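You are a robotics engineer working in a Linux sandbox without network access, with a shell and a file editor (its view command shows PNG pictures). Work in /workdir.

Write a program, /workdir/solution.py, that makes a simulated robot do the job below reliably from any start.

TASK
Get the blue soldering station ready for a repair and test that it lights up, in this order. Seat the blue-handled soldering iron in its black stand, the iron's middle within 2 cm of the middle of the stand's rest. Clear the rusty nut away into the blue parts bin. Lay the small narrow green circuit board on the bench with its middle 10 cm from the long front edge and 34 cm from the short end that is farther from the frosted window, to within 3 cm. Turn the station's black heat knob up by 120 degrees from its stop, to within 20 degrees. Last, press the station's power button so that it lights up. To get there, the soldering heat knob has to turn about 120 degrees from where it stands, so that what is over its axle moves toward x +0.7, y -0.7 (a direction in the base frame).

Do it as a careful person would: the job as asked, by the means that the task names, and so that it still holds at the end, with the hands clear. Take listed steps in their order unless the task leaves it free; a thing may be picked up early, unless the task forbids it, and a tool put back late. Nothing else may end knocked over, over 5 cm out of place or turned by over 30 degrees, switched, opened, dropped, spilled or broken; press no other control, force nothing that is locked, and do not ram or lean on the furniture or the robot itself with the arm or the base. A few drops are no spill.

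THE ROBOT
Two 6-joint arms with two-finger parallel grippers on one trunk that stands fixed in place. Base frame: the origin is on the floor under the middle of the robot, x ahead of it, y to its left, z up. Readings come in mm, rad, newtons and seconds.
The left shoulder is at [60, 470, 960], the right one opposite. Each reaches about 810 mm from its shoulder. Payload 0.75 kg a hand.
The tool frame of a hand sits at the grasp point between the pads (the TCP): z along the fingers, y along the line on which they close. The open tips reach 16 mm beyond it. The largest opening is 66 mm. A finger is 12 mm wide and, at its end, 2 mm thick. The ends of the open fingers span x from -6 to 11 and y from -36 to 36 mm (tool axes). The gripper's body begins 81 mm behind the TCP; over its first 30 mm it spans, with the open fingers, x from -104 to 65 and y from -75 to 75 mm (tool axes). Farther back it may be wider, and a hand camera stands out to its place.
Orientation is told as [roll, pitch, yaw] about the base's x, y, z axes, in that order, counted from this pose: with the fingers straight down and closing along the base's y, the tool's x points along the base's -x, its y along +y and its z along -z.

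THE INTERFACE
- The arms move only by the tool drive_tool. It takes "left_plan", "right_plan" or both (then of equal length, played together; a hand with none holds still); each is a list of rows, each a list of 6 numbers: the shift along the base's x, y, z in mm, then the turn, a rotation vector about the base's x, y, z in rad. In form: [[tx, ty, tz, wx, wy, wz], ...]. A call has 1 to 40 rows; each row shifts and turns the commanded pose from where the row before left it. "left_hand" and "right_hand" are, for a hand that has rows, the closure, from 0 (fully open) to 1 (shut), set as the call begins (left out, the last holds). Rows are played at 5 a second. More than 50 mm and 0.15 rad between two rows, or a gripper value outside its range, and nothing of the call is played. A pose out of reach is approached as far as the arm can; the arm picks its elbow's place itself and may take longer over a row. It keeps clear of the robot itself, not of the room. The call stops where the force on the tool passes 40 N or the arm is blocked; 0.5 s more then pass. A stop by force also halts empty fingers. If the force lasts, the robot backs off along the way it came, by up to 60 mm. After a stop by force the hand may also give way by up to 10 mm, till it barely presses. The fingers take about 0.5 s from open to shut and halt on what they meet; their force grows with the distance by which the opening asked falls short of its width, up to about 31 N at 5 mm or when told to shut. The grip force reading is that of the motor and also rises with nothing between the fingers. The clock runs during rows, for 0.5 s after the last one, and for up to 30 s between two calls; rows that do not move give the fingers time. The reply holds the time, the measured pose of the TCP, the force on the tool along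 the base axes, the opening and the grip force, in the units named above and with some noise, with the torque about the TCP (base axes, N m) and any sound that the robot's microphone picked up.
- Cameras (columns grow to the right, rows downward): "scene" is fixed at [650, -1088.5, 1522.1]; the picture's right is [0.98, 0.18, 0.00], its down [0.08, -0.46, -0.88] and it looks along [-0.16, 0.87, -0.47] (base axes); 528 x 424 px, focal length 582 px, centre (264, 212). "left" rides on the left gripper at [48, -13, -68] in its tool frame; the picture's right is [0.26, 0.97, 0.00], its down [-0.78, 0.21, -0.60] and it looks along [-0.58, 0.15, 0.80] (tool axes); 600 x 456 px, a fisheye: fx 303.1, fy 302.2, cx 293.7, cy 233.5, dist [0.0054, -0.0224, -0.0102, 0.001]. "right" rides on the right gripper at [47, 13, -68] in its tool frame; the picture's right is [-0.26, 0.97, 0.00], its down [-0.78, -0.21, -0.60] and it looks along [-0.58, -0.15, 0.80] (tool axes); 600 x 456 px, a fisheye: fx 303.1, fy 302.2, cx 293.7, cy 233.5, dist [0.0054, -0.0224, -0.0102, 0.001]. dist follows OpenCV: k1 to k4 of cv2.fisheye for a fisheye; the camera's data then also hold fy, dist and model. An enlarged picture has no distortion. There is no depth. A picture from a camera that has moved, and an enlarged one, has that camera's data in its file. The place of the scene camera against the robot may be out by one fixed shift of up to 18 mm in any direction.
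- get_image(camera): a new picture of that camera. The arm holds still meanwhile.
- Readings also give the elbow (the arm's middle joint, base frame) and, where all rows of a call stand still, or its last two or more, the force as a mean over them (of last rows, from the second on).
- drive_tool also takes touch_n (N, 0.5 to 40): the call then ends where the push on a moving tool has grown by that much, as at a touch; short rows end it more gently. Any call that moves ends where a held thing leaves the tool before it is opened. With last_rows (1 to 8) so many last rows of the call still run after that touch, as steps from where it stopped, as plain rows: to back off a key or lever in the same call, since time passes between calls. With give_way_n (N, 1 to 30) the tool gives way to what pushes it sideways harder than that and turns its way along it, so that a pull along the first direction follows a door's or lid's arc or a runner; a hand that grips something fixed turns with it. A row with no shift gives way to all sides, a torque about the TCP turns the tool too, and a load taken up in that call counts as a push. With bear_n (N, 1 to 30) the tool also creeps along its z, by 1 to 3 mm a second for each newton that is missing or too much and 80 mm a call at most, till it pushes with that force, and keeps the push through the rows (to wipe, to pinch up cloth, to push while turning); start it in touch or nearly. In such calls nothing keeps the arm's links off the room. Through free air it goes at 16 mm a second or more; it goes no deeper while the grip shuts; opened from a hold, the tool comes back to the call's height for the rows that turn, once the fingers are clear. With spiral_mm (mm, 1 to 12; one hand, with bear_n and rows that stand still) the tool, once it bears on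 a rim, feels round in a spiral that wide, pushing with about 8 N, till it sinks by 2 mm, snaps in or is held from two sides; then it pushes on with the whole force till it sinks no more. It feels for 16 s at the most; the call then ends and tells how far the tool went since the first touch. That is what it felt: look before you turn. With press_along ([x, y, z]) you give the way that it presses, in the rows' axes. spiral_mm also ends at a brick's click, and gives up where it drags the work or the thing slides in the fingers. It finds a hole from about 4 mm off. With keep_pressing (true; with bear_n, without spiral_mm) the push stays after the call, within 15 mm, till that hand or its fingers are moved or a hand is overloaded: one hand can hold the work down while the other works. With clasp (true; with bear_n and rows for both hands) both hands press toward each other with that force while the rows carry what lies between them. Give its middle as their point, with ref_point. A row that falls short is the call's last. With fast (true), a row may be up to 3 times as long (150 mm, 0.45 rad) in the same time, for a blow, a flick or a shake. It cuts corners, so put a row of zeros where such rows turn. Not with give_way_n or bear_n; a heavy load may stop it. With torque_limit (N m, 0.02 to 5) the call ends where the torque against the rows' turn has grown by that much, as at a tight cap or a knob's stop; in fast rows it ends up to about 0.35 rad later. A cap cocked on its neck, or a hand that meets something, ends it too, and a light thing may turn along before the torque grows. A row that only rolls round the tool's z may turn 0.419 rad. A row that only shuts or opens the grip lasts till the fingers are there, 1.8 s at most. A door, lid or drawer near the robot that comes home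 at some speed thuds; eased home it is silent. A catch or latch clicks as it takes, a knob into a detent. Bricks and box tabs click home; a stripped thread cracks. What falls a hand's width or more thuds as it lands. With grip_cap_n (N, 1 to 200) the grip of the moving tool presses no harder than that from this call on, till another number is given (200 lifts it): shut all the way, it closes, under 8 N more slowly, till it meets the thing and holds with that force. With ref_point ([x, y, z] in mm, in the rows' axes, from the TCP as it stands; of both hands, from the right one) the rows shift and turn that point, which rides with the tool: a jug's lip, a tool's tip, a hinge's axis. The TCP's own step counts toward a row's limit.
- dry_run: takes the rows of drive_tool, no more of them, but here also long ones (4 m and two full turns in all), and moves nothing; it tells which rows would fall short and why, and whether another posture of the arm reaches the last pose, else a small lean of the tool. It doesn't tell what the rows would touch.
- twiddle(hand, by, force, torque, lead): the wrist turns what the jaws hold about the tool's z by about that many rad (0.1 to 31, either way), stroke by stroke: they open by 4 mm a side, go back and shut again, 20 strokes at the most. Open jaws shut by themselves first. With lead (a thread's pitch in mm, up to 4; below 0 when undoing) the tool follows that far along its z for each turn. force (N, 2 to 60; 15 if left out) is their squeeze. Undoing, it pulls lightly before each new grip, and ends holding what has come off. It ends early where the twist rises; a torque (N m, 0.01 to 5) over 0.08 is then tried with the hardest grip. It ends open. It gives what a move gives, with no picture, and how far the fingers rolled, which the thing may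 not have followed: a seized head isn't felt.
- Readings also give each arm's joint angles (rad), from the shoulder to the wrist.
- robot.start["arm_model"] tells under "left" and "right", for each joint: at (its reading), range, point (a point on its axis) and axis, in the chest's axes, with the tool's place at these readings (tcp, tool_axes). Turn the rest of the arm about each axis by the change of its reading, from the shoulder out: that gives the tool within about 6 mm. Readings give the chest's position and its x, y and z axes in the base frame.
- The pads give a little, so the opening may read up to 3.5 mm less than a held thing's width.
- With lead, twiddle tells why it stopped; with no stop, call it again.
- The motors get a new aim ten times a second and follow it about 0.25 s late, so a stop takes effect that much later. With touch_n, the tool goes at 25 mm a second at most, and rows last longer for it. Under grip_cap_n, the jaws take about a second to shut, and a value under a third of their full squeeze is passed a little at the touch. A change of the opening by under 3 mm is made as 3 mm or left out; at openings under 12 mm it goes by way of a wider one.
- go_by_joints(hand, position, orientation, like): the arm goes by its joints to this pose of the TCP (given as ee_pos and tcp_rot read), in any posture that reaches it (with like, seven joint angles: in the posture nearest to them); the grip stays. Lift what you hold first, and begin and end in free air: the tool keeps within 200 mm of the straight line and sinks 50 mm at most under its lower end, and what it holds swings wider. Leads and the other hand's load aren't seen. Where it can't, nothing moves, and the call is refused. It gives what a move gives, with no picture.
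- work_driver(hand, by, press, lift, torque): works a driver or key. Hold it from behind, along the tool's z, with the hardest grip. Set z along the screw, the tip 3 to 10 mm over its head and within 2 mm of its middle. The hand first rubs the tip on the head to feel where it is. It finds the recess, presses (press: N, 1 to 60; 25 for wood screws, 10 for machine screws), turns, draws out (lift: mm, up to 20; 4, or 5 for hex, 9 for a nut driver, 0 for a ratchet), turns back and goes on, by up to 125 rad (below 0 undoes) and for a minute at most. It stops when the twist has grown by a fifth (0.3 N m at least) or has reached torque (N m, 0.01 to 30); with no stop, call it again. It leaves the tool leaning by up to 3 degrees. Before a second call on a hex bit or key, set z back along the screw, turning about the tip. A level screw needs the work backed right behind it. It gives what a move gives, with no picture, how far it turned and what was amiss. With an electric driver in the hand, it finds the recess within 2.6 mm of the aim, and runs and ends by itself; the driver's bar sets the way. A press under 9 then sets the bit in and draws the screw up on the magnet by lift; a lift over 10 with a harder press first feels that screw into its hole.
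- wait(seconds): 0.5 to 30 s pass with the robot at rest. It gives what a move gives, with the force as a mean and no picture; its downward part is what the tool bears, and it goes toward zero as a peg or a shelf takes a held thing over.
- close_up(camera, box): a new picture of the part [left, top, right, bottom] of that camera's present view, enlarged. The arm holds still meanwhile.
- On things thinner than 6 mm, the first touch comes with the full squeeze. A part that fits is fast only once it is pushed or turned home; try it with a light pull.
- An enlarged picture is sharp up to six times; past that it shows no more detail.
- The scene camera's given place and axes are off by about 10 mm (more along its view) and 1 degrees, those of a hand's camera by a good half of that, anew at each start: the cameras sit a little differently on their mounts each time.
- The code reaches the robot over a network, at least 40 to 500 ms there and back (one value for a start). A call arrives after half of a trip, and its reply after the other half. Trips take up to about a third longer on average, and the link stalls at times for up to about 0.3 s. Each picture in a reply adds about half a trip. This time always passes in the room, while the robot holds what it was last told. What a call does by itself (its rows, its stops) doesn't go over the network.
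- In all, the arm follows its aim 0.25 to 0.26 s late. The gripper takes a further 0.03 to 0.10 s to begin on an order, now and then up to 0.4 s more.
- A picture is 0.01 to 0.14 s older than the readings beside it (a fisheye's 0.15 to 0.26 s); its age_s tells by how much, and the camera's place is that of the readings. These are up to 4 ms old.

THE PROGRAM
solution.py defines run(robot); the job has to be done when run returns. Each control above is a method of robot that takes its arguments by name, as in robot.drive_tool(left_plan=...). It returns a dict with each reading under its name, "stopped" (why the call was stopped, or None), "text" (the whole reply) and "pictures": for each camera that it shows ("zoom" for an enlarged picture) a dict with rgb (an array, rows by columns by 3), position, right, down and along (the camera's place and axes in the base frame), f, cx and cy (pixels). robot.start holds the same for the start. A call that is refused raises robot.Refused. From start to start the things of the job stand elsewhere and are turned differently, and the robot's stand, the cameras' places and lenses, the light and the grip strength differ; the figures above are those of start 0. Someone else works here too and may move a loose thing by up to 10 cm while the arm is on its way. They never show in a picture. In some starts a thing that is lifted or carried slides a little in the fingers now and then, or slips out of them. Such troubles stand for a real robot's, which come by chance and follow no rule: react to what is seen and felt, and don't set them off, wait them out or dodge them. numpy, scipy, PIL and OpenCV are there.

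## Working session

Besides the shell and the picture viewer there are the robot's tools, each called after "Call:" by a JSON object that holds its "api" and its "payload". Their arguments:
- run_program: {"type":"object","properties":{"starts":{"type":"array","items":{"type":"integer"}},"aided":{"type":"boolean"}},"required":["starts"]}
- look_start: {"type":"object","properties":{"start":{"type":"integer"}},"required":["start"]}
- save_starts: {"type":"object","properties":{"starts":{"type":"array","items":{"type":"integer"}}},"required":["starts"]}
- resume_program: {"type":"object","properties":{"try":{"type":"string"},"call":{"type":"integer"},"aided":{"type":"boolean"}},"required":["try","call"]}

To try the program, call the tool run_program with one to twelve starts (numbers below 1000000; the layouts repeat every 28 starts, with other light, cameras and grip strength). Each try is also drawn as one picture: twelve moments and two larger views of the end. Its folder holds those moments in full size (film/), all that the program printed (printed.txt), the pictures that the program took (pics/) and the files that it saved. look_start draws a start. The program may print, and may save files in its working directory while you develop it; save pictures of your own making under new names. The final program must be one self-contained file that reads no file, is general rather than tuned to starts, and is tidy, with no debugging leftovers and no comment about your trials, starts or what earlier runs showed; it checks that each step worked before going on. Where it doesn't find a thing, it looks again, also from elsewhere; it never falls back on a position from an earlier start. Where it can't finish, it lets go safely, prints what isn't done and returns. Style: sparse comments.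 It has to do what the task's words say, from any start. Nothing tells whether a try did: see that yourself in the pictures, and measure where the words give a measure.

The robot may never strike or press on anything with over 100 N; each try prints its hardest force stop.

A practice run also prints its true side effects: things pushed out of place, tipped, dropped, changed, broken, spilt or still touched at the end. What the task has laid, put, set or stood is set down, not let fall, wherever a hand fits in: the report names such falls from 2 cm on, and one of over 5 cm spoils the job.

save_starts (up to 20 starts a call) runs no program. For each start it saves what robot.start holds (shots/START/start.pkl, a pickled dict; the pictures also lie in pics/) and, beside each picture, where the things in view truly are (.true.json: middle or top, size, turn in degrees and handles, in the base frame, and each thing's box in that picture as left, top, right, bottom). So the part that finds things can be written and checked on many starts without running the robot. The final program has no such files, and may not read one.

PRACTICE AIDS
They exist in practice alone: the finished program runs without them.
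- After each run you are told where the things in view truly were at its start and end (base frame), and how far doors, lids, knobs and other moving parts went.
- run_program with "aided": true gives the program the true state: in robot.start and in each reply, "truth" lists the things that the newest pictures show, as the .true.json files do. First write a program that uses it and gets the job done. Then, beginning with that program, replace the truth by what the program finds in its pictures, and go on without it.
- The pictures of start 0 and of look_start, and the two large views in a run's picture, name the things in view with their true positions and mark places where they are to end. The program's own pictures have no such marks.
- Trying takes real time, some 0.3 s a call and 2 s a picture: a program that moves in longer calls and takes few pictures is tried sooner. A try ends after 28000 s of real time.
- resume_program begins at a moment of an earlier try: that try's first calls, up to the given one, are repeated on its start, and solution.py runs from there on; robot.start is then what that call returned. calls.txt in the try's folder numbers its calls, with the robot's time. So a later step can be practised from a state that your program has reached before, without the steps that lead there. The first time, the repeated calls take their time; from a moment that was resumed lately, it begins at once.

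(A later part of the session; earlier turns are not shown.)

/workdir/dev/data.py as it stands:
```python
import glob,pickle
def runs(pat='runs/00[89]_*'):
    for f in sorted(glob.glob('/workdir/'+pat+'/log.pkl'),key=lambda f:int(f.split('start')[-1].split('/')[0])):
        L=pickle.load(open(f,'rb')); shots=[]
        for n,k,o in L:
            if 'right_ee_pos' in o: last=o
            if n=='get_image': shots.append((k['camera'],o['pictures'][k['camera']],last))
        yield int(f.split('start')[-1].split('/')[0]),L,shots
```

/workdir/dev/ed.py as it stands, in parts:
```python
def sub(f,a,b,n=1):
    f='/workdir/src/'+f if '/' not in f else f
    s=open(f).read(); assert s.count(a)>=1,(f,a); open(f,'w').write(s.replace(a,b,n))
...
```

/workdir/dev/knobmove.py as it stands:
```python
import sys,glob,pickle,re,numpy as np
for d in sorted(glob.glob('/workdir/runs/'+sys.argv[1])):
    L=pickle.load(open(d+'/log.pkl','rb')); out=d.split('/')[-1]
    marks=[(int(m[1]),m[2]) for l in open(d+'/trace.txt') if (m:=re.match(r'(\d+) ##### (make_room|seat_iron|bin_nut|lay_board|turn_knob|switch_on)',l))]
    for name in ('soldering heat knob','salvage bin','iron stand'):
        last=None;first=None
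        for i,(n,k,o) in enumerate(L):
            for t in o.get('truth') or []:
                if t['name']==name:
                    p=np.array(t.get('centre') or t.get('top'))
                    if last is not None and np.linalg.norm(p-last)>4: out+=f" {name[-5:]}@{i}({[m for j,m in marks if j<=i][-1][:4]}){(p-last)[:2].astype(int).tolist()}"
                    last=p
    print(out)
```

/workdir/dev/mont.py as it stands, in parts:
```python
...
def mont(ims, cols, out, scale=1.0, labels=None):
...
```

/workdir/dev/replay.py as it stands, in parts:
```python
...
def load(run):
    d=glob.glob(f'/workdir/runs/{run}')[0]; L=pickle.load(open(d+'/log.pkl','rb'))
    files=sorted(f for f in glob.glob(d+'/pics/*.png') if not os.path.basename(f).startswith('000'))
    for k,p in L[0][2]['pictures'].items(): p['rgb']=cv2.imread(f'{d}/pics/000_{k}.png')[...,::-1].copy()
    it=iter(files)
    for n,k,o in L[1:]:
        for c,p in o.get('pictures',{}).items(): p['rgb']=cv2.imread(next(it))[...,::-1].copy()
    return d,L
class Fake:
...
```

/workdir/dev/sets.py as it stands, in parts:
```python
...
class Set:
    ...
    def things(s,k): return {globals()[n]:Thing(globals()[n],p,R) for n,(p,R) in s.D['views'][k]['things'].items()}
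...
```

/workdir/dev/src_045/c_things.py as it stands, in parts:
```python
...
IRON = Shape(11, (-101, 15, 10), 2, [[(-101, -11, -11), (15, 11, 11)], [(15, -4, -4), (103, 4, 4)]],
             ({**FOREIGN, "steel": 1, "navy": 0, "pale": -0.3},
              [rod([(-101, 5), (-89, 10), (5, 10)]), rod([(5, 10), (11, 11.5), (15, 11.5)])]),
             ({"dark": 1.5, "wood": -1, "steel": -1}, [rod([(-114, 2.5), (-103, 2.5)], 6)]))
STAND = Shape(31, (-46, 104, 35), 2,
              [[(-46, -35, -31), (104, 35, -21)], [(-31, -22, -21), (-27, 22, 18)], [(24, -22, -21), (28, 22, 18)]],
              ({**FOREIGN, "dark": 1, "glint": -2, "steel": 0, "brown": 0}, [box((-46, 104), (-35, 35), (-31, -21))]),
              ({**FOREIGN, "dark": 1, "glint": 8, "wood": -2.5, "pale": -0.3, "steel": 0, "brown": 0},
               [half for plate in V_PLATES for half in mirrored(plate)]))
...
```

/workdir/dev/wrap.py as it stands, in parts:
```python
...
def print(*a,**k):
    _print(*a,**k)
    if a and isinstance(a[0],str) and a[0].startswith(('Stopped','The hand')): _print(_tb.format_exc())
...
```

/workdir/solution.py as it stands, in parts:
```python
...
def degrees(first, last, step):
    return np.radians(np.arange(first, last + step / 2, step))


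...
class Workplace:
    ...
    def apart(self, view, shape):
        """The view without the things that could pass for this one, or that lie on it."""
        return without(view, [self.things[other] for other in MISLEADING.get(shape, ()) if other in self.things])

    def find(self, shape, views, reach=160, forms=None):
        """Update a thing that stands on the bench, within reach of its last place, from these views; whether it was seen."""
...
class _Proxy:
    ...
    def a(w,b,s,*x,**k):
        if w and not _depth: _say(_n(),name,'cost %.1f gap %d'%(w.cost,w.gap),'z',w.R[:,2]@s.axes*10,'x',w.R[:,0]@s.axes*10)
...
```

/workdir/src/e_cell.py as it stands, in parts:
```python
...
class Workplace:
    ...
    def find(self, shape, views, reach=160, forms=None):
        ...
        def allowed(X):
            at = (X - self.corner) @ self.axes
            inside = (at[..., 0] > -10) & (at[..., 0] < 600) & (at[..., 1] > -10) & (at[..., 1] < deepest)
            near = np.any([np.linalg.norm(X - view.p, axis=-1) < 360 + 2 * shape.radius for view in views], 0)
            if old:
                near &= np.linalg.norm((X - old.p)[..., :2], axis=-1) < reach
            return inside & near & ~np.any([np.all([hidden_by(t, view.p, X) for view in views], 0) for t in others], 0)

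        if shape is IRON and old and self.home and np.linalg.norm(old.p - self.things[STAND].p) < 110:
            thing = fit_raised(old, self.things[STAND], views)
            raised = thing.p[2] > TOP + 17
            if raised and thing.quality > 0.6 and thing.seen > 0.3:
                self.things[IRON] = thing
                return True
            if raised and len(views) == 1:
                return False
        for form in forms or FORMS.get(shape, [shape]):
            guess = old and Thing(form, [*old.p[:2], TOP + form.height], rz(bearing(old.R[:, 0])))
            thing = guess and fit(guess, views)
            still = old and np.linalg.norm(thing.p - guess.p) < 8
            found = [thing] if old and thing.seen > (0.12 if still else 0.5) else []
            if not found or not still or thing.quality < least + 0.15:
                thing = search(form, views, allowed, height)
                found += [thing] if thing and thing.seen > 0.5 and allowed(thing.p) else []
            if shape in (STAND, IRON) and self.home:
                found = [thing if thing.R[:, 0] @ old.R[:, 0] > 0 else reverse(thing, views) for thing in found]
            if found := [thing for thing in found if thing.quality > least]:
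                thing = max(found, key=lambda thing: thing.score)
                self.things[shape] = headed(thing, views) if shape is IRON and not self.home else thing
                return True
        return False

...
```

Call:
{"api": "run_program", "payload": {"starts": [1166,1194,1222,1143,1171,1150,1151,1131,1104,1020,1165,1167], "aided": true}}

```text
start 1166: the program ran to its end; ended at 596 s after 274 calls; force stops 0; side effects: none; picture: runs/051_start1166/film.png
truly, at the start (base frame, mm): soldering iron middle [642.0, -229.0, 911.0], turned -45.0 degrees; iron stand top [459.0, -15.0, 931.0], turned -42.0 degrees; rusty nut middle [434.0, 105.0, 906.0], turned -65.0 degrees; salvage bin middle [636.0, 184.0, 962.0], turned 135.0 degrees; green circuit board middle [348.0, 4.0, 903.0], turned 45.0 degrees; soldering heat knob middle [706.0, -38.0, 926.0], turned to 0.0 degrees (shut 0.0, open 240.0); soldering station power button middle [668.0, 9.0, 926.0], slid to -0.0 (shut 0.0, open 2.0)
truly, at the end (base frame, mm): soldering iron middle [452.0, -22.0, 938.0], turned -132.0 degrees; iron stand top [459.0, -15.0, 931.0], turned -42.0 degrees; rusty nut middle [673.0, 150.0, 910.0], turned -17.0 degrees; salvage bin middle [636.0, 184.0, 963.0], turned 135.0 degrees; green circuit board middle [606.0, -187.0, 903.0], turned 30.0 degrees; soldering heat knob middle [707.0, -38.0, 926.0], turned to 111.1 degrees (shut 0.0, open 240.0); soldering station power button middle [669.0, 8.0, 926.0], slid to -0.0 (shut 0.0, open 2.0)
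truly, parts that move: soldering heat knob turns from 0 (shut) to 240 (open) degrees: 0 at the start, 0 to 111.1 on the way, 111.1 at the end; soldering station power button slides from 0 (shut) to 2 (open) mm: -0 at the start, -0 to 1.5 on the way, -0 at the end; left test bench drawer slides from 0 (shut) to 415 (open) mm: 0 at the start, 0 to 0 on the way, 0 at the end

start 1194: the program ran to its end; ended at 587 s after 252 calls; force stops 0; side effects: none; picture: runs/051_start1194/film.png
truly, at the start (base frame, mm): soldering iron middle [642.0, -229.0, 911.0], turned -45.0 degrees; iron stand top [459.0, -15.0, 931.0], turned -42.0 degrees; rusty nut middle [434.0, 105.0, 906.0], turned -65.0 degrees; salvage bin middle [636.0, 184.0, 962.0], turned 135.0 degrees; green circuit board middle [348.0, 4.0, 903.0], turned 45.0 degrees; soldering heat knob middle [706.0, -38.0, 926.0], turned to 0.0 degrees (shut 0.0, open 240.0); soldering station power button middle [668.0, 9.0, 926.0], slid to -0.0 (shut 0.0, open 2.0)
truly, at the end (base frame, mm): soldering iron middle [451.0, -22.0, 937.0], turned -133.0 degrees; iron stand top [459.0, -15.0, 931.0], turned -42.0 degrees; rusty nut middle [676.0, 152.0, 910.0], turned -28.0 degrees; salvage bin middle [636.0, 184.0, 963.0], turned 135.0 degrees; green circuit board middle [605.0, -193.0, 903.0], turned 30.0 degrees; soldering heat knob middle [701.0, -40.0, 926.0], turned to 116.0 degrees (shut 0.0, open 240.0)
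truly, parts that move: soldering heat knob turns from 0 (shut) to 240 (open) degrees: 0 at the start, 0 to 116 on the way, 116 at the end; soldering station power button slides from 0 (shut) to 2 (open) mm: -0 at the start, -0 to 0.8 on the way, -0 at the end; left test bench drawer slides from 0 (shut) to 415 (open) mm: 0 at the start, 0 to 0 on the way, 0 at the end

start 1222: the program ran to its end; ended at 725 s after 322 calls; force stops 0; side effects: none; picture: runs/051_start1222/film.png
truly, at the start (base frame, mm): soldering iron middle [642.0, -229.0, 911.0], turned -45.0 degrees; iron stand top [459.0, -15.0, 931.0], turned -42.0 degrees; rusty nut middle [434.0, 105.0, 906.0], turned -65.0 degrees; salvage bin middle [636.0, 184.0, 962.0], turned 135.0 degrees; green circuit board middle [348.0, 4.0, 903.0], turned 45.0 degrees; test bench top top [1054.0, -318.0, 900.0], turned -45.0 degrees; soldering heat knob middle [706.0, -38.0, 926.0], turned to 0.0 degrees (shut 0.0, open 240.0); soldering station power button middle [668.0, 9.0, 926.0], slid to -0.0 (shut 0.0, open 2.0); soldering iron stand middle [479.0, 8.0, 924.0], turned -42.0 degrees; soldering iron lead middle [567.0, -83.0, 908.0]
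truly, at the end (base frame, mm): soldering iron middle [451.0, -22.0, 937.0], turned -133.0 degrees; iron stand top [459.0, -14.0, 931.0], turned -42.0 degrees; rusty nut middle [676.0, 146.0, 910.0], turned -32.0 degrees; salvage bin middle [636.0, 184.0, 963.0], turned 135.0 degrees; green circuit board middle [601.0, -195.0, 903.0], turned 30.0 degrees; soldering heat knob middle [702.0, -40.0, 926.0], turned to 122.6 degrees (shut 0.0, open 240.0); soldering station power button middle [664.0, 7.0, 926.0], slid to -0.0 (shut 0.0, open 2.0)
truly, parts that move: soldering heat knob turns from 0 (shut) to 240 (open) degrees: 0 at the start, 0 to 122.6 on the way, 122.6 at the end; soldering station power button slides from 0 (shut) to 2 (open) mm: -0 at the start, -0 to 0.8 on the way, -0 at the end; left test bench drawer slides from 0 (shut) to 415 (open) mm: 0 at the start, 0 to 0 on the way, 0 at the end

start 1143: the program ran to its end; ended at 311 s after 138 calls; force stops 0; side effects: none; picture: runs/051_start1143/film.png
truly, at the start (base frame, mm): soldering iron middle [524.0, -340.0, 911.0], turned -45.0 degrees; iron stand top [378.0, -207.0, 931.0], turned 60.0 degrees; rusty nut middle [374.0, -80.0, 906.0], turned -136.0 degrees; salvage bin middle [495.0, 102.0, 962.0], turned 136.0 degrees; green circuit board middle [418.0, -86.0, 903.0], turned 45.0 degrees; soldering heat knob middle [600.0, -144.0, 926.0], turned to 0.0 degrees (shut 0.0, open 240.0); soldering station power button middle [562.0, -98.0, 926.0], slid to -0.0 (shut 0.0, open 2.0); soldering iron stand middle [352.0, -192.0, 924.0], turned 60.0 degrees; soldering iron lead middle [461.0, -139.0, 907.0]
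truly, at the end (base frame, mm): soldering iron middle [399.0, -204.0, 940.0], turned -27.0 degrees; iron stand top [388.0, -199.0, 931.0], turned 63.0 degrees; rusty nut middle [374.0, -80.0, 906.0], turned -136.0 degrees; salvage bin middle [495.0, 102.0, 962.0], turned 136.0 degrees; green circuit board middle [558.0, -194.0, 903.0], turned 44.0 degrees; soldering heat knob middle [600.0, -144.0, 926.0], turned to 0.0 degrees (shut 0.0, open 240.0); soldering station power button middle [562.0, -98.0, 926.0], slid to -0.0 (shut 0.0, open 2.0); soldering iron stand middle [361.0, -185.0, 924.0], turned 63.0 degrees; soldering iron lead middle [391.0, -92.0, 910.0]
truly, parts that move: soldering heat knob turns from 0 (shut) to 240 (open) degrees: 0 at the start, 0 to 0 on the way, 0 at the end; soldering station power button slides from 0 (shut) to 2 (open) mm: -0 at the start, -0 to -0 on the way, -0 at the end; left test bench drawer slides from 0 (shut) to 415 (open) mm: 0 at the start, 0 to 0 on the way, 0 at the end
Stopped: the stand is not in sight. Not done: iron in its stand, nut in the bin, circuit board in its place, heat knob turned up, station switched on.

start 1171: the program ran to its end; ended at 757 s after 300 calls; force stops 0; side effects: none; picture: runs/051_start1171/film.png
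truly, at the start (base frame, mm): soldering iron middle [524.0, -339.0, 911.0], turned -45.0 degrees; iron stand top [378.0, -207.0, 931.0], turned 60.0 degrees; rusty nut middle [374.0, -80.0, 906.0], turned -136.0 degrees; salvage bin middle [495.0, 102.0, 962.0], turned 136.0 degrees; green circuit board middle [418.0, -86.0, 903.0], turned 45.0 degrees; soldering heat knob middle [600.0, -144.0, 926.0], turned to 0.0 degrees (shut 0.0, open 240.0); soldering station power button middle [562.0, -97.0, 926.0], slid to -0.0 (shut 0.0, open 2.0); soldering iron stand middle [352.0, -192.0, 924.0], turned 60.0 degrees; soldering iron lead middle [461.0, -139.0, 907.0]
truly, at the end (base frame, mm): soldering iron middle [392.0, -209.0, 938.0], turned -27.0 degrees; iron stand top [380.0, -205.0, 931.0], turned 60.0 degrees; rusty nut middle [528.0, 77.0, 910.0], turned -133.0 degrees; salvage bin middle [495.0, 102.0, 963.0], turned 136.0 degrees; green circuit board middle [504.0, -292.0, 903.0], turned -15.0 degrees; soldering heat knob middle [602.0, -144.0, 926.0], turned to 115.0 degrees (shut 0.0, open 240.0); soldering station power button middle [563.0, -98.0, 926.0], slid to -0.0 (shut 0.0, open 2.0); soldering iron stand middle [354.0, -190.0, 924.0], turned 60.0 degrees; soldering iron lead middle [388.0, -97.0, 909.0]
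truly, parts that move: soldering heat knob turns from 0 (shut) to 240 (open) degrees: 0 at the start, 0 to 115 on the way, 115 at the end; soldering station power button slides from 0 (shut) to 2 (open) mm: -0 at the start, -0 to 1.5 on the way, -0 at the end; left test bench drawer slides from 0 (shut) to 415 (open) mm: 0 at the start, 0 to 0 on the way, 0 at the end

start 1150: the program ran to its end; ended at 731 s after 326 calls; force stops 10, the hardest at 40 N; side effects: none; picture: runs/051_start1150/film.png
truly, at the start (base frame, mm): soldering iron middle [695.0, -147.0, 911.0], turned -45.0 degrees; iron stand top [418.0, -145.0, 931.0], turned -44.0 degrees; rusty nut middle [491.0, -4.0, 906.0], turned -72.0 degrees; salvage bin middle [598.0, 112.0, 962.0], turned -43.0 degrees; green circuit board middle [363.0, -110.0, 903.0], turned 45.0 degrees; soldering heat knob middle [706.0, -108.0, 926.0], turned to 0.0 degrees (shut 0.0, open 240.0); soldering station power button middle [668.0, -62.0, 926.0], slid to -0.0 (shut 0.0, open 2.0); soldering iron stand middle [439.0, -124.0, 924.0], turned -44.0 degrees; soldering iron lead middle [613.0, -94.0, 913.0]
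truly, at the end (base frame, mm): soldering iron middle [413.0, -154.0, 942.0], turned -131.0 degrees; iron stand top [418.0, -146.0, 931.0], turned -44.0 degrees; rusty nut middle [628.0, 84.0, 910.0], turned -27.0 degrees; salvage bin middle [598.0, 112.0, 963.0], turned -43.0 degrees; green circuit board middle [613.0, -252.0, 903.0], turned 60.0 degrees; soldering heat knob middle [710.0, -108.0, 926.0], turned to 117.0 degrees (shut 0.0, open 240.0); soldering station power button middle [672.0, -61.0, 926.0], slid to -0.0 (shut 0.0, open 2.0); soldering iron stand middle [439.0, -124.0, 924.0], turned -44.0 degrees; soldering iron lead middle [514.0, -80.0, 929.0]
truly, parts that move: soldering heat knob turns from 0 (shut) to 240 (open) degrees: 0 at the start, 0 to 117 on the way, 117 at the end; soldering station power button slides from 0 (shut) to 2 (open) mm: -0 at the start, -0 to 1.4 on the way, -0 at the end; left test bench drawer slides from 0 (shut) to 415 (open) mm: 0 at the start, 0 to 0 on the way, 0 at the end

start 1151: the program ran to its end; ended at 680 s after 251 calls; force stops 0; side effects: none; picture: runs/051_start1151/film.png
truly, at the start (base frame, mm): soldering iron middle [500.0, -376.0, 911.0], turned -45.0 degrees; iron stand top [354.0, -223.0, 931.0], turned 27.0 degrees; rusty nut middle [322.0, -33.0, 906.0], turned -150.0 degrees; salvage bin middle [535.0, 105.0, 962.0], turned -41.0 degrees; green circuit board middle [252.0, -132.0, 903.0], turned 45.0 degrees; soldering heat knob middle [600.0, -144.0, 926.0], turned to 0.0 degrees (shut 0.0, open 240.0); soldering station power button middle [562.0, -98.0, 926.0], slid to -0.0 (shut 0.0, open 2.0); soldering iron stand middle [340.0, -196.0, 924.0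], turned 27.0 degrees; soldering iron lead middle [412.0, -102.0, 904.0]
truly, at the end (base frame, mm): soldering iron middle [367.0, -229.0, 940.0], turned -57.0 degrees; iron stand top [358.0, -221.0, 931.0], turned 27.0 degrees; rusty nut middle [565.0, 75.0, 910.0], turned 17.0 degrees; salvage bin middle [535.0, 105.0, 963.0], turned -41.0 degrees; green circuit board middle [503.0, -293.0, 903.0], turned 15.0 degrees; soldering heat knob middle [598.0, -144.0, 926.0], turned to 116.8 degrees (shut 0.0, open 240.0); soldering station power button middle [560.0, -97.0, 926.0], slid to -0.0 (shut 0.0, open 2.0); soldering iron stand middle [344.0, -194.0, 924.0], turned 27.0 degrees
truly, parts that move: soldering heat knob turns from 0 (shut) to 240 (open) degrees: 0 at the start, 0 to 116.8 on the way, 116.8 at the end; soldering station power button slides from 0 (shut) to 2 (open) mm: -0 at the start, -0 to 0.6 on the way, -0 at the end; left test bench drawer slides from 0 (shut) to 415 (open) mm: 0 at the start, 0 to 0 on the way, 0 at the end

start 1131: the program ran to its end; ended at 505 s after 223 calls; force stops 2, the hardest at 40 N; side effects: none; picture: runs/051_start1131/film.png
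truly, at the start (base frame, mm): soldering iron middle [589.0, -178.0, 911.0], turned -45.0 degrees; iron stand top [507.0, -32.0, 931.0], turned 132.0 degrees; rusty nut middle [392.0, 37.0, 906.0], turned -133.0 degrees; salvage bin middle [592.0, 175.0, 962.0], turned 136.0 degrees; green circuit board middle [346.0, -73.0, 903.0], turned 45.0 degrees; soldering heat knob middle [671.0, -73.0, 926.0], turned to 0.0 degrees (shut 0.0, open 240.0); soldering station power button middle [632.0, -27.0, 926.0], slid to -0.0 (shut 0.0, open 2.0)
truly, at the end (base frame, mm): soldering iron middle [493.0, -59.0, 940.0], turned -135.0 degrees; iron stand top [496.0, -52.0, 931.0], turned 127.0 degrees; rusty nut middle [626.0, 138.0, 910.0], turned -141.0 degrees; salvage bin middle [592.0, 174.0, 963.0], turned 136.0 degrees; green circuit board middle [570.0, -224.0, 903.0], turned 15.0 degrees; soldering heat knob middle [671.0, -73.0, 926.0], turned to 116.8 degrees (shut 0.0, open 240.0); soldering station power button middle [632.0, -27.0, 926.0], slid to -0.0 (shut 0.0, open 2.0); soldering iron stand middle [472.0, -70.0, 924.0], turned 127.0 degrees
truly, parts that move: soldering heat knob turns from 0 (shut) to 240 (open) degrees: 0 at the start, 0 to 116.8 on the way, 116.8 at the end; soldering station power button slides from 0 (shut) to 2 (open) mm: -0 at the start, -0 to 0.6 on the way, -0 at the end; left test bench drawer slides from 0 (shut) to 415 (open) mm: 0 at the start, 0 to 0 on the way, 0 at the end

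start 1104: the program ran to its end; ended at 616 s after 263 calls; force stops 0; side effects: none; picture: runs/051_start1104/film.png
truly, at the start (base frame, mm): soldering iron middle [626.0, -374.0, 911.0], turned -44.0 degrees; iron stand top [529.0, -154.0, 931.0], turned -39.0 degrees; rusty nut middle [422.0, -21.0, 906.0], turned 1.0 degrees; salvage bin middle [607.0, 135.0, 962.0], turned 142.0 degrees; green circuit board middle [361.0, -60.0, 903.0], turned 45.0 degrees; soldering heat knob middle [706.0, -108.0, 926.0], turned to 0.0 degrees (shut 0.0, open 240.0); soldering station power button middle [668.0, -62.0, 926.0], slid to -0.0 (shut 0.0, open 2.0); soldering iron stand middle [548.0, -131.0, 924.0], turned -39.0 degrees; soldering iron lead middle [570.0, -152.0, 909.0]
truly, at the end (base frame, mm): soldering iron middle [535.0, -171.0, 937.0], turned -124.0 degrees; iron stand top [543.0, -162.0, 931.0], turned -36.0 degrees; rusty nut middle [640.0, 113.0, 910.0], turned -41.0 degrees; salvage bin middle [607.0, 135.0, 963.0], turned 142.0 degrees; green circuit board middle [609.0, -255.0, 903.0], turned 15.0 degrees; soldering heat knob middle [707.0, -109.0, 926.0], turned to 116.3 degrees (shut 0.0, open 240.0); soldering station power button middle [668.0, -63.0, 926.0], slid to -0.0 (shut 0.0, open 2.0); soldering iron stand middle [561.0, -138.0, 924.0], turned -36.0 degrees
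truly, parts that move: soldering heat knob turns from 0 (shut) to 240 (open) degrees: 0 at the start, 0 to 116.3 on the way, 116.3 at the end; soldering station power button slides from 0 (shut) to 2 (open) mm: -0 at the start, -0 to 1 on the way, -0 at the end; left test bench drawer slides from 0 (shut) to 415 (open) mm: 0 at the start, 0 to 0 on the way, 0 at the end

start 1020: the program ran to its end; ended at 635 s after 291 calls; force stops 3, the hardest at 40 N; side effects: none; picture: runs/051_start1020/film.png
truly, at the start (base frame, mm): soldering iron middle [626.0, -374.0, 911.0], turned -44.0 degrees; iron stand top [529.0, -154.0, 931.0], turned -39.0 degrees; rusty nut middle [422.0, -21.0, 906.0], turned 1.0 degrees; salvage bin middle [607.0, 135.0, 962.0], turned 142.0 degrees; green circuit board middle [361.0, -60.0, 903.0], turned 45.0 degrees; soldering heat knob middle [706.0, -108.0, 926.0], turned to 0.0 degrees (shut 0.0, open 240.0); soldering station power button middle [668.0, -62.0, 926.0], slid to -0.0 (shut 0.0, open 2.0)
truly, at the end (base frame, mm): soldering iron middle [542.0, -150.0, 944.0], turned -128.0 degrees; iron stand top [534.0, -160.0, 931.0], turned -38.0 degrees; rusty nut middle [639.0, 110.0, 910.0], turned -35.0 degrees; salvage bin middle [606.0, 132.0, 963.0], turned 141.0 degrees; green circuit board middle [609.0, -258.0, 903.0], turned 11.0 degrees; soldering heat knob middle [716.0, -102.0, 926.0], turned to 113.8 degrees (shut 0.0, open 240.0); soldering station power button middle [677.0, -56.0, 926.0], slid to -0.0 (shut 0.0, open 2.0); soldering iron stand middle [552.0, -137.0, 924.0], turned -38.0 degrees
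truly, parts that move: soldering heat knob turns from 0 (shut) to 240 (open) degrees: 0 at the start, 0 to 113.8 on the way, 113.8 at the end; soldering station power button slides from 0 (shut) to 2 (open) mm: -0 at the start, -0 to 1.2 on the way, -0 at the end; left test bench drawer slides from 0 (shut) to 415 (open) mm: 0 at the start, 0 to 0 on the way, 0 at the end

start 1165: the program ran to its end; ended at 613 s after 254 calls; force stops 0; side effects: none; picture: runs/051_start1165/film.png
truly, at the start (base frame, mm): soldering iron middle [482.0, -383.0, 911.0], turned -44.0 degrees; iron stand top [490.0, -150.0, 931.0], turned 102.0 degrees; rusty nut middle [407.0, -13.0, 906.0], turned -51.0 degrees; salvage bin middle [566.0, 42.0, 962.0], turned 135.0 degrees; green circuit board middle [338.0, -132.0, 903.0], turned 45.0 degrees; soldering heat knob middle [635.0, -179.0, 926.0], turned to 0.0 degrees (shut 0.0, open 240.0); soldering station power button middle [597.0, -133.0, 926.0], slid to -0.0 (shut 0.0, open 2.0); soldering iron lead middle [407.0, -139.0, 904.0]; soldering iron stand middle [460.0, -156.0, 924.0], turned 102.0 degrees
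truly, at the end (base frame, mm): soldering iron middle [486.0, -176.0, 938.0], turned -2.0 degrees; iron stand top [473.0, -177.0, 931.0], turned 84.0 degrees; rusty nut middle [610.0, 24.0, 914.0], turned 17.0 degrees; salvage bin middle [566.0, 42.0, 963.0], turned 135.0 degrees; green circuit board middle [535.0, -326.0, 903.0], turned -1.0 degrees; soldering heat knob middle [632.0, -179.0, 926.0], turned to 118.9 degrees (shut 0.0, open 240.0); soldering station power button middle [595.0, -132.0, 926.0], slid to -0.0 (shut 0.0, open 2.0); soldering iron stand middle [444.0, -174.0, 924.0], turned 84.0 degrees; soldering iron lead middle [394.0, -85.0, 908.0]
truly, parts that move: soldering heat knob turns from 0 (shut) to 240 (open) degrees: 0 at the start, 0 to 118.9 on the way, 118.9 at the end; soldering station power button slides from 0 (shut) to 2 (open) mm: -0 at the start, -0 to 0.7 on the way, -0 at the end; left test bench drawer slides from 0 (shut) to 415 (open) mm: 0 at the start, 0 to 0 on the way, 0 at the end

start 1167: the program ran to its end; ended at 574 s after 252 calls; force stops 0; side effects: none; picture: runs/051_start1167/film.png
truly, at the start (base frame, mm): soldering iron middle [576.0, -301.0, 911.0], turned -44.0 degrees; iron stand top [487.0, -20.0, 931.0], turned -106.0 degrees; rusty nut middle [388.0, 44.0, 906.0], turned 20.0 degrees; salvage bin middle [600.0, 188.0, 962.0], turned 135.0 degrees; green circuit board middle [329.0, -47.0, 903.0], turned 45.0 degrees; soldering heat knob middle [671.0, -73.0, 926.0], turned to 0.0 degrees (shut 0.0, open 240.0); soldering station power button middle [632.0, -27.0, 926.0], slid to -0.0 (shut 0.0, open 2.0); soldering iron lead middle [465.0, -92.0, 906.0];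 soldering iron stand middle [516.0, -28.0, 924.0], turned -106.0 degrees
truly, at the end (base frame, mm): soldering iron middle [503.0, -21.0, 936.0], turned -13.0 degrees; iron stand top [495.0, -20.0, 931.0], turned -105.0 degrees; rusty nut middle [643.0, 159.0, 910.0], turned 97.0 degrees; salvage bin middle [600.0, 188.0, 963.0], turned 135.0 degrees; green circuit board middle [571.0, -225.0, 903.0], turned 30.0 degrees; soldering heat knob middle [670.0, -73.0, 926.0], turned to 117.1 degrees (shut 0.0, open 240.0); soldering station power button middle [632.0, -27.0, 926.0], slid to -0.0 (shut 0.0, open 2.0)
truly, parts that move: soldering heat knob turns from 0 (shut) to 240 (open) degrees: 0 at the start, 0 to 117.1 on the way, 117.1 at the end; soldering station power button slides from 0 (shut) to 2 (open) mm: -0 at the start, -0 to 1.5 on the way, -0 at the end; left test bench drawer slides from 0 (shut) to 415 (open) mm: 0 at the start, 0 to 0 on the way, 0 at the end
```

```bash
cd /workdir; grep -vE "locate|  move|  gap" runs/051_start1143/trace.txt | awk '$1>=80' | cut -c1-200 | sed -E 's/rusty nut.*//' | head -80
```

```text
81 TRUTH ldering iron [376.0, -208.0, 949.0] -37.0 [901.0, 996.0] iron stand [379.0, -206.0, 931.0] 60.0  
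83 TRUTH ldering iron [376.0, -208.0, 949.0] -37.0 [901.0, 996.0] iron stand [379.0, -206.0, 931.0] 60.0  
85 TRUTH ldering iron [376.0, -208.0, 949.0] -37.0 [901.0, 996.0] iron stand [379.0, -206.0, 931.0] 60.0  
87 TRUTH ldering iron [376.0, -208.0, 949.0] -37.0 [901.0, 996.0] iron stand [379.0, -206.0, 931.0] 60.0  
89 TRUTH ldering iron [376.0, -208.0, 949.0] -37.0 [901.0, 996.0] iron stand [379.0, -206.0, 931.0] 60.0  
91 TRUTH ldering iron [376.0, -208.0, 949.0] -37.0 [901.0, 996.0] iron stand [379.0, -206.0, 931.0] 60.0  
91 find station True [279.3 285.6  26. ] yaw 90 q 0.81 seen 1.00 moved [1. 1. 0.]
91 find bin True [ 57.5 378.3  62. ] yaw 91 q 0.97 seen 1.00 moved [-1. -0.  0.]
91 find stand True [191.9  79.1  31. ] yaw 194 q 0.81 seen 0.49 moved [2.6 2.  0. ]
91 find iron True [189.7  73.1  47.9] yaw 8 q 0.96 seen 1.00 moved [-11.5  -7.6  11.6]
91 find nut True [ 99.3 162.9   6. ] yaw 181 q 0.72 seen 1.00 moved [0. 0. 0.]
91 find circuit board True [309.9 210.9   3.5] yaw 89 q 0.87 seen 1.00 moved [0. 0. 0.]
91 iron_offset [ 3.7  5.3 16.9] strayed 3 ('q 0.96', 'dir', array([-9.5,  1.1,  2.9]))
91 iron_way cost 7.3 gap 50 z [ 3.  -1.2 -9.5] x [-9.5 -1.3 -2.9]
94 TRUTH ldering iron [376.0, -208.0, 949.0] -37.0 [901.0, 996.0] iron stand [379.0, -206.0, 931.0] 60.0  
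94 find iron True [189.6  73.6  47.9] yaw 8 q 0.87 seen 0.65 moved [-0.1  0.5  0. ]
97 ##### free_lead
98 seat_way cost 1.4 gap 36 z [-1.  -0.3 -9.9] x [-9.7 -2.4  1.1]
100 TRUTH ldering iron [384.0, -205.0, 978.0] -32.0 [941.0, 1016.0] iron stand [382.0, -203.0, 931.0] 60.0  
100 load iron was [1.8 0.  5.7] now [1.8 0.  5.7] turn [0. 0. 0.] q 0.00 KEPT
100 ##### hunt stand
102 TRUTH ldering iron [312.0, -281.0, 1073.0] -21.0 [1025.0, 1121.0] iron stand [382.0, -203.0, 931.0] 60.0  
102 load iron was [1.8 0.  5.7] now [1.7 0.  6.2] turn [  0. -16.  -0.] q 0.88 
102 find stand True [191.7  80.1  31. ] yaw 193 q 0.68 seen 0.40 moved [-0.2  1.   0. ]
102 seat_way cost 9.2 gap 36 z [-2.4 -0.6 -9.7] x [-9.5 -2.2  2.4]
104 TRUTH ldering iron [382.0, -207.0, 978.0] -32.0 [954.0, 1002.0] iron stand [382.0, -203.0, 931.0] 60.0  
104 load iron was [1.7 0.  6.2] now [1.7 0.  6.2] turn [0. 0. 0.] q 0.88 KEPT
110 ##### scan
113 TRUTH ldering iron [399.0, -204.0, 940.0] -27.0 [924.0, 955.0] iron stand [388.0, -199.0, 931.0] 63.0  
115 TRUTH ldering iron [399.0, -204.0, 940.0] -27.0 [924.0, 955.0] iron stand [388.0, -199.0, 931.0] 63.0  
117 TRUTH ldering iron [399.0, -204.0, 940.0] -27.0 [924.0, 955.0] iron stand [388.0, -199.0, 931.0] 63.0  
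119 TRUTH ldering iron [399.0, -204.0, 940.0] -27.0 [924.0, 955.0] iron stand [388.0, -199.0, 931.0] 63.0  
121 TRUTH ldering iron [399.0, -204.0, 940.0] -27.0 [924.0, 955.0] iron stand [388.0, -199.0, 931.0] 63.0  
123 TRUTH ldering iron [399.0, -204.0, 940.0] -27.0 [924.0, 955.0] iron stand [388.0, -199.0, 931.0] 63.0  
123 find station True [278.9 284.6  26. ] yaw 89 q 0.81 seen 1.00 moved [-0.5 -1.   0. ]
123 find bin True [ 57.5 378.3  62. ] yaw 91 q 0.97 seen 1.00 moved [0. 0. 0.]
123 find stand False [191.7  80.1  31. ] yaw 193 q 0.68 seen 0.40 moved [0. 0. 0.]
123 find iron True [203.8  91.2  41. ] yaw 18 q 0.96 seen 1.00 moved [-0.5  7.7  5.6]
123 find nut True [ 99.3 162.9   6. ] yaw 181 q 0.71 seen 1.00 moved [0. 0. 0.]
123 find circuit board True [309.9 210.9   3.5] yaw 89 q 0.87 seen 1.00 moved [0. 0. 0.]
123 ##### hunt stand
125 TRUTH ldering iron [399.0, -204.0, 940.0] -27.0 [924.0, 955.0] iron stand [388.0, -199.0, 931.0] 63.0  
125 find stand False [191.7  80.1  31. ] yaw 193 q 0.68 seen 0.40 moved [0. 0. 0.]
127 TRUTH ldering iron [399.0, -204.0, 940.0] -27.0 [924.0, 955.0] iron stand [388.0, -199.0, 931.0] 63.0  
127 find stand False [191.7  80.1  31. ] yaw 193 q 0.68 seen 0.40 moved [0. 0. 0.]
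129 TRUTH ldering iron [399.0, -204.0, 940.0] -27.0 [924.0, 955.0] iron stand [388.0, -199.0, 931.0] 63.0  
129 find stand False [191.7  80.1  31. ] yaw 193 q 0.68 seen 0.40 moved [0. 0. 0.]
131 TRUTH ldering iron [399.0, -204.0, 940.0] -27.0 [924.0, 955.0] iron stand [388.0, -199.0, 931.0] 63.0  
131 find stand False [191.7  80.1  31. ] yaw 193 q 0.68 seen 0.40 moved [0. 0. 0.]
133 TRUTH ldering iron [399.0, -204.0, 940.0] -27.0 [924.0, 955.0] iron stand [388.0, -199.0, 931.0] 63.0  
133 find stand False [191.7  80.1  31. ] yaw 193 q 0.68 seen 0.40 moved [0. 0. 0.]
135 TRUTH ldering iron [399.0, -204.0, 940.0] -27.0 [924.0, 955.0] iron stand [388.0, -199.0, 931.0] 63.0  
135 find stand False [191.7  80.1  31. ] yaw 193 q 0.68 seen 0.40 moved [0. 0. 0.]
137 TRUTH ldering iron [399.0, -204.0, 940.0] -27.0 [924.0, 955.0] iron stand [388.0, -199.0, 931.0] 63.0  
137 find stand False [191.7  80.1  31. ] yaw 193 q 0.68 seen 0.40 moved [0. 0. 0.]
calls 139 real 515 cpu 40
```

```bash
cd /workdir && grep -E "STOP|#####" runs/051_start1150/trace.txt | cut -c1-200 | head -60; for d in runs/051_start*; do if grep -q "free_lead" $d/trace.txt 2>/dev/null; then echo "$d: $(grep -E 'free_lead|iron_offset' $d/trace.txt | sed -E 's/ strayed.*//; s/iron_offset //; s/##### //' | head -12 | tr '\n' '|' | tr -s ' ')"; fi; done; python3 dev/knobmove.py '051_start*'
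```

```text
19 ##### make_room
19 ##### scan
33 ##### move_aside circuit board
39 ##### stow
40 ##### set_down
46 ##### review
46 ##### scan
59 ##### move_aside nut
67 ##### stow
68 ##### set_down
74 ##### review
74 ##### scan
88 ##### seat_iron
95 ##### slide
98 ##### scan
119 STOP stopped in row 4 (right hand): the force on the tool passed its limit at 40 N (the readings are from after the stop); the commanded pose is now the measured one [[0.2, -0.6, -1.1], [-28.1, -1
122 ##### hunt stand
132 ##### scan
145 ##### uncover_board
145 ##### bin_nut
158 STOP stopped in row 3 (left hand): the force on the tool passed its limit at 40 N (the readings are from after the stop); the commanded pose is now the measured one [[-0.7, 1.3, 0.3], [3.4, 1.8, 4
163 STOP stopped in row 3 (left hand): the force on the tool passed its limit at 40 N (the readings are from after the stop); the commanded pose is now the measured one [[-4.1, 2.6, -1.2], [1.3, 0.9, 
169 STOP stopped in row 4 (left hand): the force on the tool passed its limit at 40 N (the readings are from after the stop); the commanded pose is now the measured one [[-29.6, 21.8, -6.4], [0.7, 0.8
170 STOP stopped in row 3 (left hand): the force on the tool passed its limit at 40 N (the readings are from after the stop); the commanded pose is now the measured one [[-17.1, 13.6, -5.3], [0.9, -0.
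172 STOP stopped in row 3 (left hand): the force on the tool passed its limit at 40 N (the readings are from after the stop); the commanded pose is now the measured one [[-23.2, 17.5, -7.6], [1.0, 0.2
175 STOP stopped in row 3 (left hand): the force on the tool passed its limit at 40 N (the readings are from after the stop); the commanded pose is now the measured one [[-5.3, 4.7, -0.3], [-0.1, 0.2,
176 STOP stopped in row 3 (left hand): the force on the tool passed its limit at 40 N (the readings are from after the stop); the commanded pose is now the measured one [[6.0, -5.1, 5.1], [0.7, 0.2, 1
177 STOP stopped in row 4 (left hand): the force on the tool passed its limit at 40 N (the readings are from after the stop); the commanded pose is now the measured one [[4.5, -2.2, 5.0], [-0.6, 0.3, 
179 STOP stopped in row 3 (left hand): the force on the tool passed its limit at 40 N (the readings are from after the stop); the commanded pose is now the measured one [[-6.1, 5.1, -4.3], [0.2, 0.2, 
184 ##### review
184 ##### scan
198 ##### lay_board
216 ##### review
216 ##### scan
229 ##### turn_knob
280 ##### review
280 ##### scan
293 ##### switch_on
312 ##### review
312 ##### scan
runs/051_start1020: 66 [10.3 2.4 15.9]|72 free_lead|98 [ 1.3 -7. 16.2]|129 [10.5 -1.2 11.3]|175 [10.4 -0.9 10.9]|204 [10.9 -0.9 11.2]|260 [12.6 -0.7 11.5]|290 [13.2 -1.7 9.8]|
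runs/051_start1104: 64 [10.1 6.2 17.1]|81 free_lead|106 [-12.8 5. 9.5]|149 [-14.7 5.4 8.6]|175 [-15.1 4.1 7.2]|231 [-14.3 4.1 8.7]|262 [-14.6 2.5 6.5]|
runs/051_start1143: 60 [-191.4 41.7 -20. ]|91 [ 3.7 5.3 16.9]|97 free_lead|
runs/051_start1151: 63 [-198.7 -60.3 -20. ]|95 [-9. -3.4 12.6]|102 free_lead|128 [-11.3 -2.9 8.8]|164 [-11.3 -2.9 8.8]|191 [-10.8 -2.9 8.8]|223 [-10.9 -2.4 9.2]|250 [-9.8 -2. 9.3]|
runs/051_start1171: 60 [-191.3 36.8 -20. ]|91 [ 4.4 6.1 16.3]|97 free_lead|123 [-11.1 0.7 8.2]|154 [-10.5 0.4 7.3]|191 [-11. 0.4 7.3]|226 [-11.1 0.7 7.6]|267 [-10.6 0.7 7.8]|299 [-10.6 0.4 8.2]|
051_start1020 stand@72(seat)[8, -3]
051_start1104 stand@72(seat)[15, -7]
051_start1131 stand@40(make)[-10, -20] stand@41(make)[0, 2]
051_start1143 stand@109(seat)[6, 4]
051_start1150
051_start1151
051_start1165 stand@40(make)[-18, -27]
051_start1166
051_start1167 stand@106(seat)[7, 0]
051_start1171
051_start1194
051_start1222
```

```bash
cd /workdir && cat > dev/st2.py <<'EOF'
import sys,glob,os,pickle; sys.path.insert(0,'/workdir/dev')
import numpy as np,mont
from replay import load,Fake,End
np.set_printoptions(precision=1,suppress=True,linewidth=200)
run=sys.argv[1]; first=int(sys.argv[2])
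d,L=load(run); code=open(d+'/solution.py').read().split('# ===== practice')[0]
N={}; exec(code,N); exec('def overlay'+open('/workdir/dev/prep.py').read().split('def overlay')[1],N); R=Fake(L); S=N['STAND']; find=N['Workplace'].find; ims=[]
def f2(s,shape,views,*a,**k):
    if shape is S and R.i>=first:
        old=s.things[S]; vs=[s.apart(v,S) for v in views]
        t=N['fit'](old,vs); u=N['search'](S,vs,lambda X:True,8); w=N['fit'](old,views)
        sh=lambda t:t and (t.p,'yaw %.0f q %.2f seen %.2f'%(np.degrees(N['bearing'](t.R[:,0])),t.quality,t.seen))
        print(R.i,'old',sh(old),'fit',sh(t),'search',sh(u),'unblanked',sh(w))
        if not ims: ims.extend(N['overlay'](v,[t,s.things[N['IRON']]]) for v in vs)
    return find(s,shape,views,*a,**k)
N['Workplace'].find=f2
try: N['run'](R)
except End: pass
mont.mont(ims,3,'/workdir/dev/a.png',0.85,list(range(len(ims))))
EOF
python3 dev/st2.py 051_start1143 120; grep -h "find stand" runs/0{44,50,51}_start*/trace.txt | awk '{for(i=1;i<=NF;i++){if($i=="q")q=$(i+1); if($i=="seen")s=$(i+1)}; if($4=="True" && s<0.55) print s}' | sort | uniq -c | tr '\n' ' '; grep -c "find stand False" runs/0{29,31,32,35,36,44,50,51}_start*/trace.txt | grep -v ":0"
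```

```text
123 old (array([ 381.6, -203.2,  931. ]), 'yaw 148 q 0.68 seen 0.40') fit (array([ 389.9, -196.6,  931. ]), 'yaw 152 q 0.85 seen 0.48') search (array([ 389.5, -196.4,  931. ]), 'yaw 152 q 0.85 seen 0.48') unblanked (array([ 389.3, -197.5,  931. ]), 'yaw 152 q 0.70 seen 1.00')
125 old (array([ 381.6, -203.2,  931. ]), 'yaw 148 q 0.68 seen 0.40') fit (array([ 387.3, -196. ,  931. ]), 'yaw 152 q 0.91 seen 0.48') search (array([ 387.1, -195.6,  931. ]), 'yaw 152 q 0.91 seen 0.48') unblanked (array([ 387.6, -196.4,  931. ]), 'yaw 152 q 0.79 seen 0.87')
127 old (array([ 381.6, -203.2,  931. ]), 'yaw 148 q 0.68 seen 0.40') fit (array([ 387.6, -196.4,  931. ]), 'yaw 152 q 0.87 seen 0.49') search (array([ 387.7, -196.5,  931. ]), 'yaw 152 q 0.86 seen 0.49') unblanked (array([ 388.9, -198.1,  931. ]), 'yaw 151 q 0.73 seen 0.94')
129 old (array([ 381.6, -203.2,  931. ]), 'yaw 148 q 0.68 seen 0.40') fit (array([ 387.9, -197.8,  931. ]), 'yaw 152 q 0.82 seen 0.48') search (array([ 389.6, -198.2,  931. ]), 'yaw 152 q 0.83 seen 0.48') unblanked (array([ 388.5, -198.8,  931. ]), 'yaw 151 q 0.68 seen 0.97')
131 old (array([ 381.6, -203.2,  931. ]), 'yaw 148 q 0.68 seen 0.40') fit (array([ 389.5, -198.2,  931. ]), 'yaw 151 q 0.80 seen 0.44') search (array([ 389. , -197.3,  931. ]), 'yaw 152 q 0.83 seen 0.43') unblanked (array([ 390.4, -197.6,  931. ]), 'yaw 153 q 0.66 seen 0.96')
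133 old (array([ 381.6, -203.2,  931. ]), 'yaw 148 q 0.68 seen 0.40') fit (array([ 388.3, -195.4,  931. ]), 'yaw 152 q 0.87 seen 0.43') search (array([ 387.5, -195.3,  931. ]), 'yaw 152 q 0.88 seen 0.43') unblanked (array([ 388.1, -196.7,  931. ]), 'yaw 151 q 0.73 seen 0.79')
135 old (array([ 381.6, -203.2,  931. ]), 'yaw 148 q 0.68 seen 0.40') fit (array([ 387.5, -195.7,  931. ]), 'yaw 152 q 0.93 seen 0.43') search (array([ 387.8, -195.4,  931. ]), 'yaw 152 q 0.94 seen 0.43') unblanked (array([ 387.6, -195.5,  931. ]), 'yaw 152 q 0.93 seen 0.59')
137 old (array([ 381.6, -203.2,  931. ]), 'yaw 148 q 0.68 seen 0.40') fit (array([ 386.9, -195.7,  931. ]), 'yaw 152 q 0.81 seen 0.30') search (array([ 387.1, -195.9,  931. ]), 'yaw 153 q 0.80 seen 0.30') unblanked (array([ 386.5, -196.3,  931. ]), 'yaw 152 q 0.87 seen 0.55')
Stopped: the stand is not in sight. Not done: iron in its stand, nut in the bin, circuit board in its place, heat knob turned up, station switched on.
      1 0.40       1 0.41       1 0.42       2 0.43       1 0.44       6 0.45       4 0.46       6 0.47      11 0.48      25 0.49      11 0.50      10 0.51      18 0.52      11 0.53      12 0.54 runs/032_start1110/trace.txt:1
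runs/036_start1129/trace.txt:2
runs/036_start1131/trace.txt:1
runs/044_start1145/trace.txt:1
runs/044_start1149/trace.txt:1
runs/050_start1166/trace.txt:3
runs/051_start1131/trace.txt:1
runs/051_start1143/trace.txt:8
runs/051_start1167/trace.txt:1
runs/051_start1194/trace.txt:1
```

View /workdir/dev/a.png

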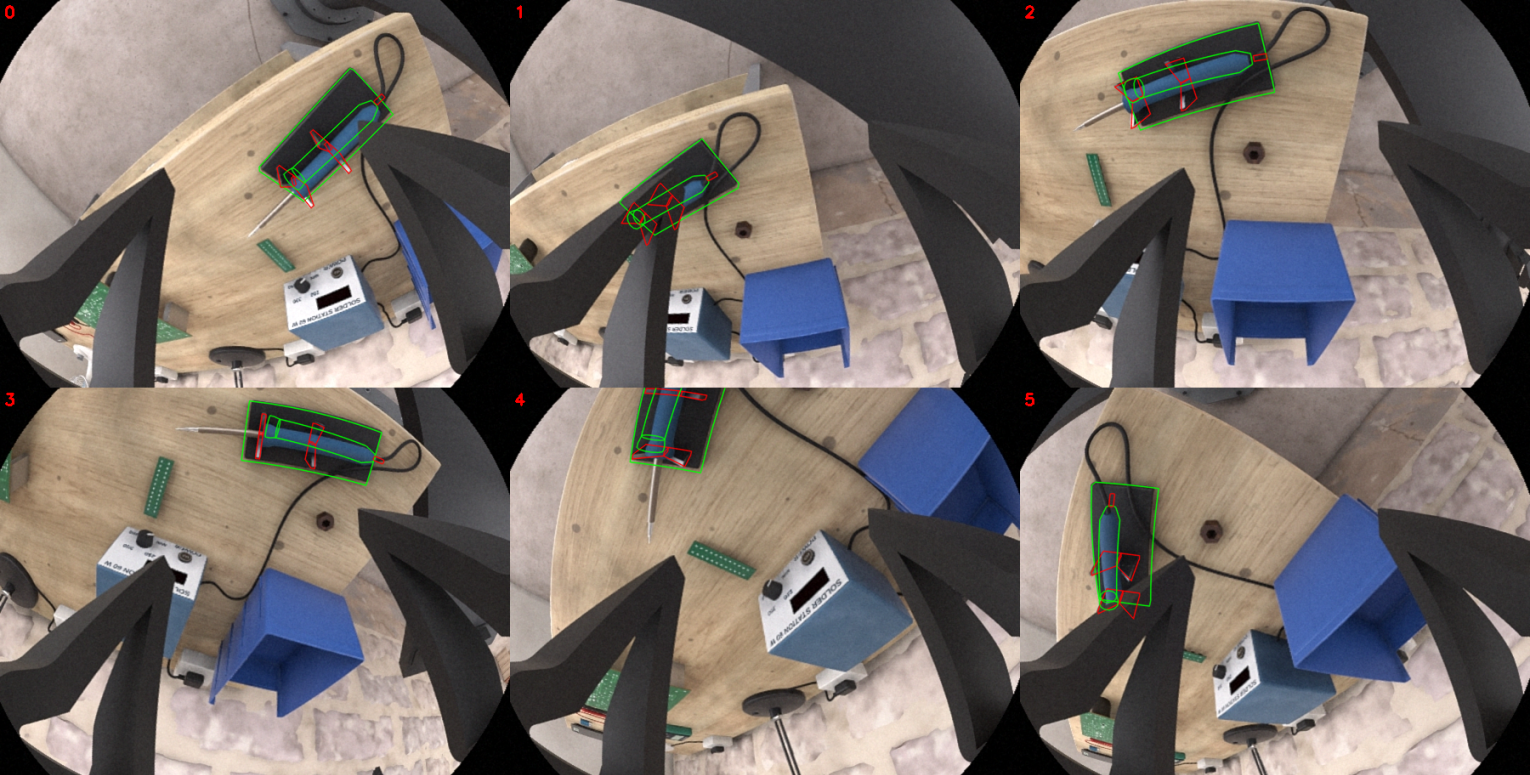

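```bash
cd /workdir && python3 - <<'EOF'
import sys; sys.path.insert(0,'dev')
from ed import sub
sub('e_cell.py','''        if shape is IRON and old and self.home and np.linalg.norm(old.p - self.things[STAND].p) < 110:
''','''        seated = self.home and np.linalg.norm(self.things[IRON].p - self.things[STAND].p) < 110
        # A seated iron hides half of its stand.
        enough = 0.3 if shape is STAND and seated else 0.5
        if shape is IRON and seated:
''')
sub('e_cell.py','thing.seen > (0.12 if still else 0.5)','thing.seen > (0.12 if still else enough)')
sub('e_cell.py','thing and thing.seen > 0.5 and allowed','thing and thing.seen > enough and allowed')
EOF
dev/build.sh
cat > dev/st3.py <<'EOF'
import sys,glob; sys.path.insert(0,'/workdir/dev')
import numpy as np
from replay import load,Fake,End
np.set_printoptions(precision=1,suppress=True,linewidth=200)
d,L=load(sys.argv[1]); N={}; exec(''.join(open(f).read() for f in sorted(glob.glob('/workdir/src/*.py'))),N); R=Fake(L,int(sys.argv[2]))
io=N['Job'].iron_offset
def i2(s):
    r=io(s); print(R.i,'offset %.1f'%r,s.things[N['STAND']].p,s.missing and [N['NAMES'][m] for m in s.missing]); return r
N['Job'].iron_offset=i2
N['run'](R)
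EOF
python3 dev/st3.py 051_start1143 125; grep -B3 -A6 "find stand False" runs/051_start1167/trace.txt runs/051_start1194/trace.txt runs/044_start1145/trace.txt -h | grep -E "find stand|#####" | cut -c1-150
```

```text
60 offset 196.9 [ 379.7 -206.5  931. ] []
91 offset 18.1 [ 381.1 -204.1  931. ] []
123 offset 14.9 [ 389.9 -196.6  931. ] []
Stopped: 125. Not done: nut in the bin, circuit board in its place, heat knob turned up, station switched on.
The hand is not clear: 126.
249 find stand False [143.  190.8  31. ] yaw 32 q 0.84 seen 0.54 moved [0. 0. 0.]
249 ##### hunt stand
247 find stand False [112.9 123.2  31. ] yaw 92 q 0.66 seen 0.55 moved [0. 0. 0.]
247 ##### hunt stand
167 find stand False [169.3  82.2  31. ] yaw 83 q 0.77 seen 0.45 moved [0. 0. 0.]
167 ##### hunt stand
```

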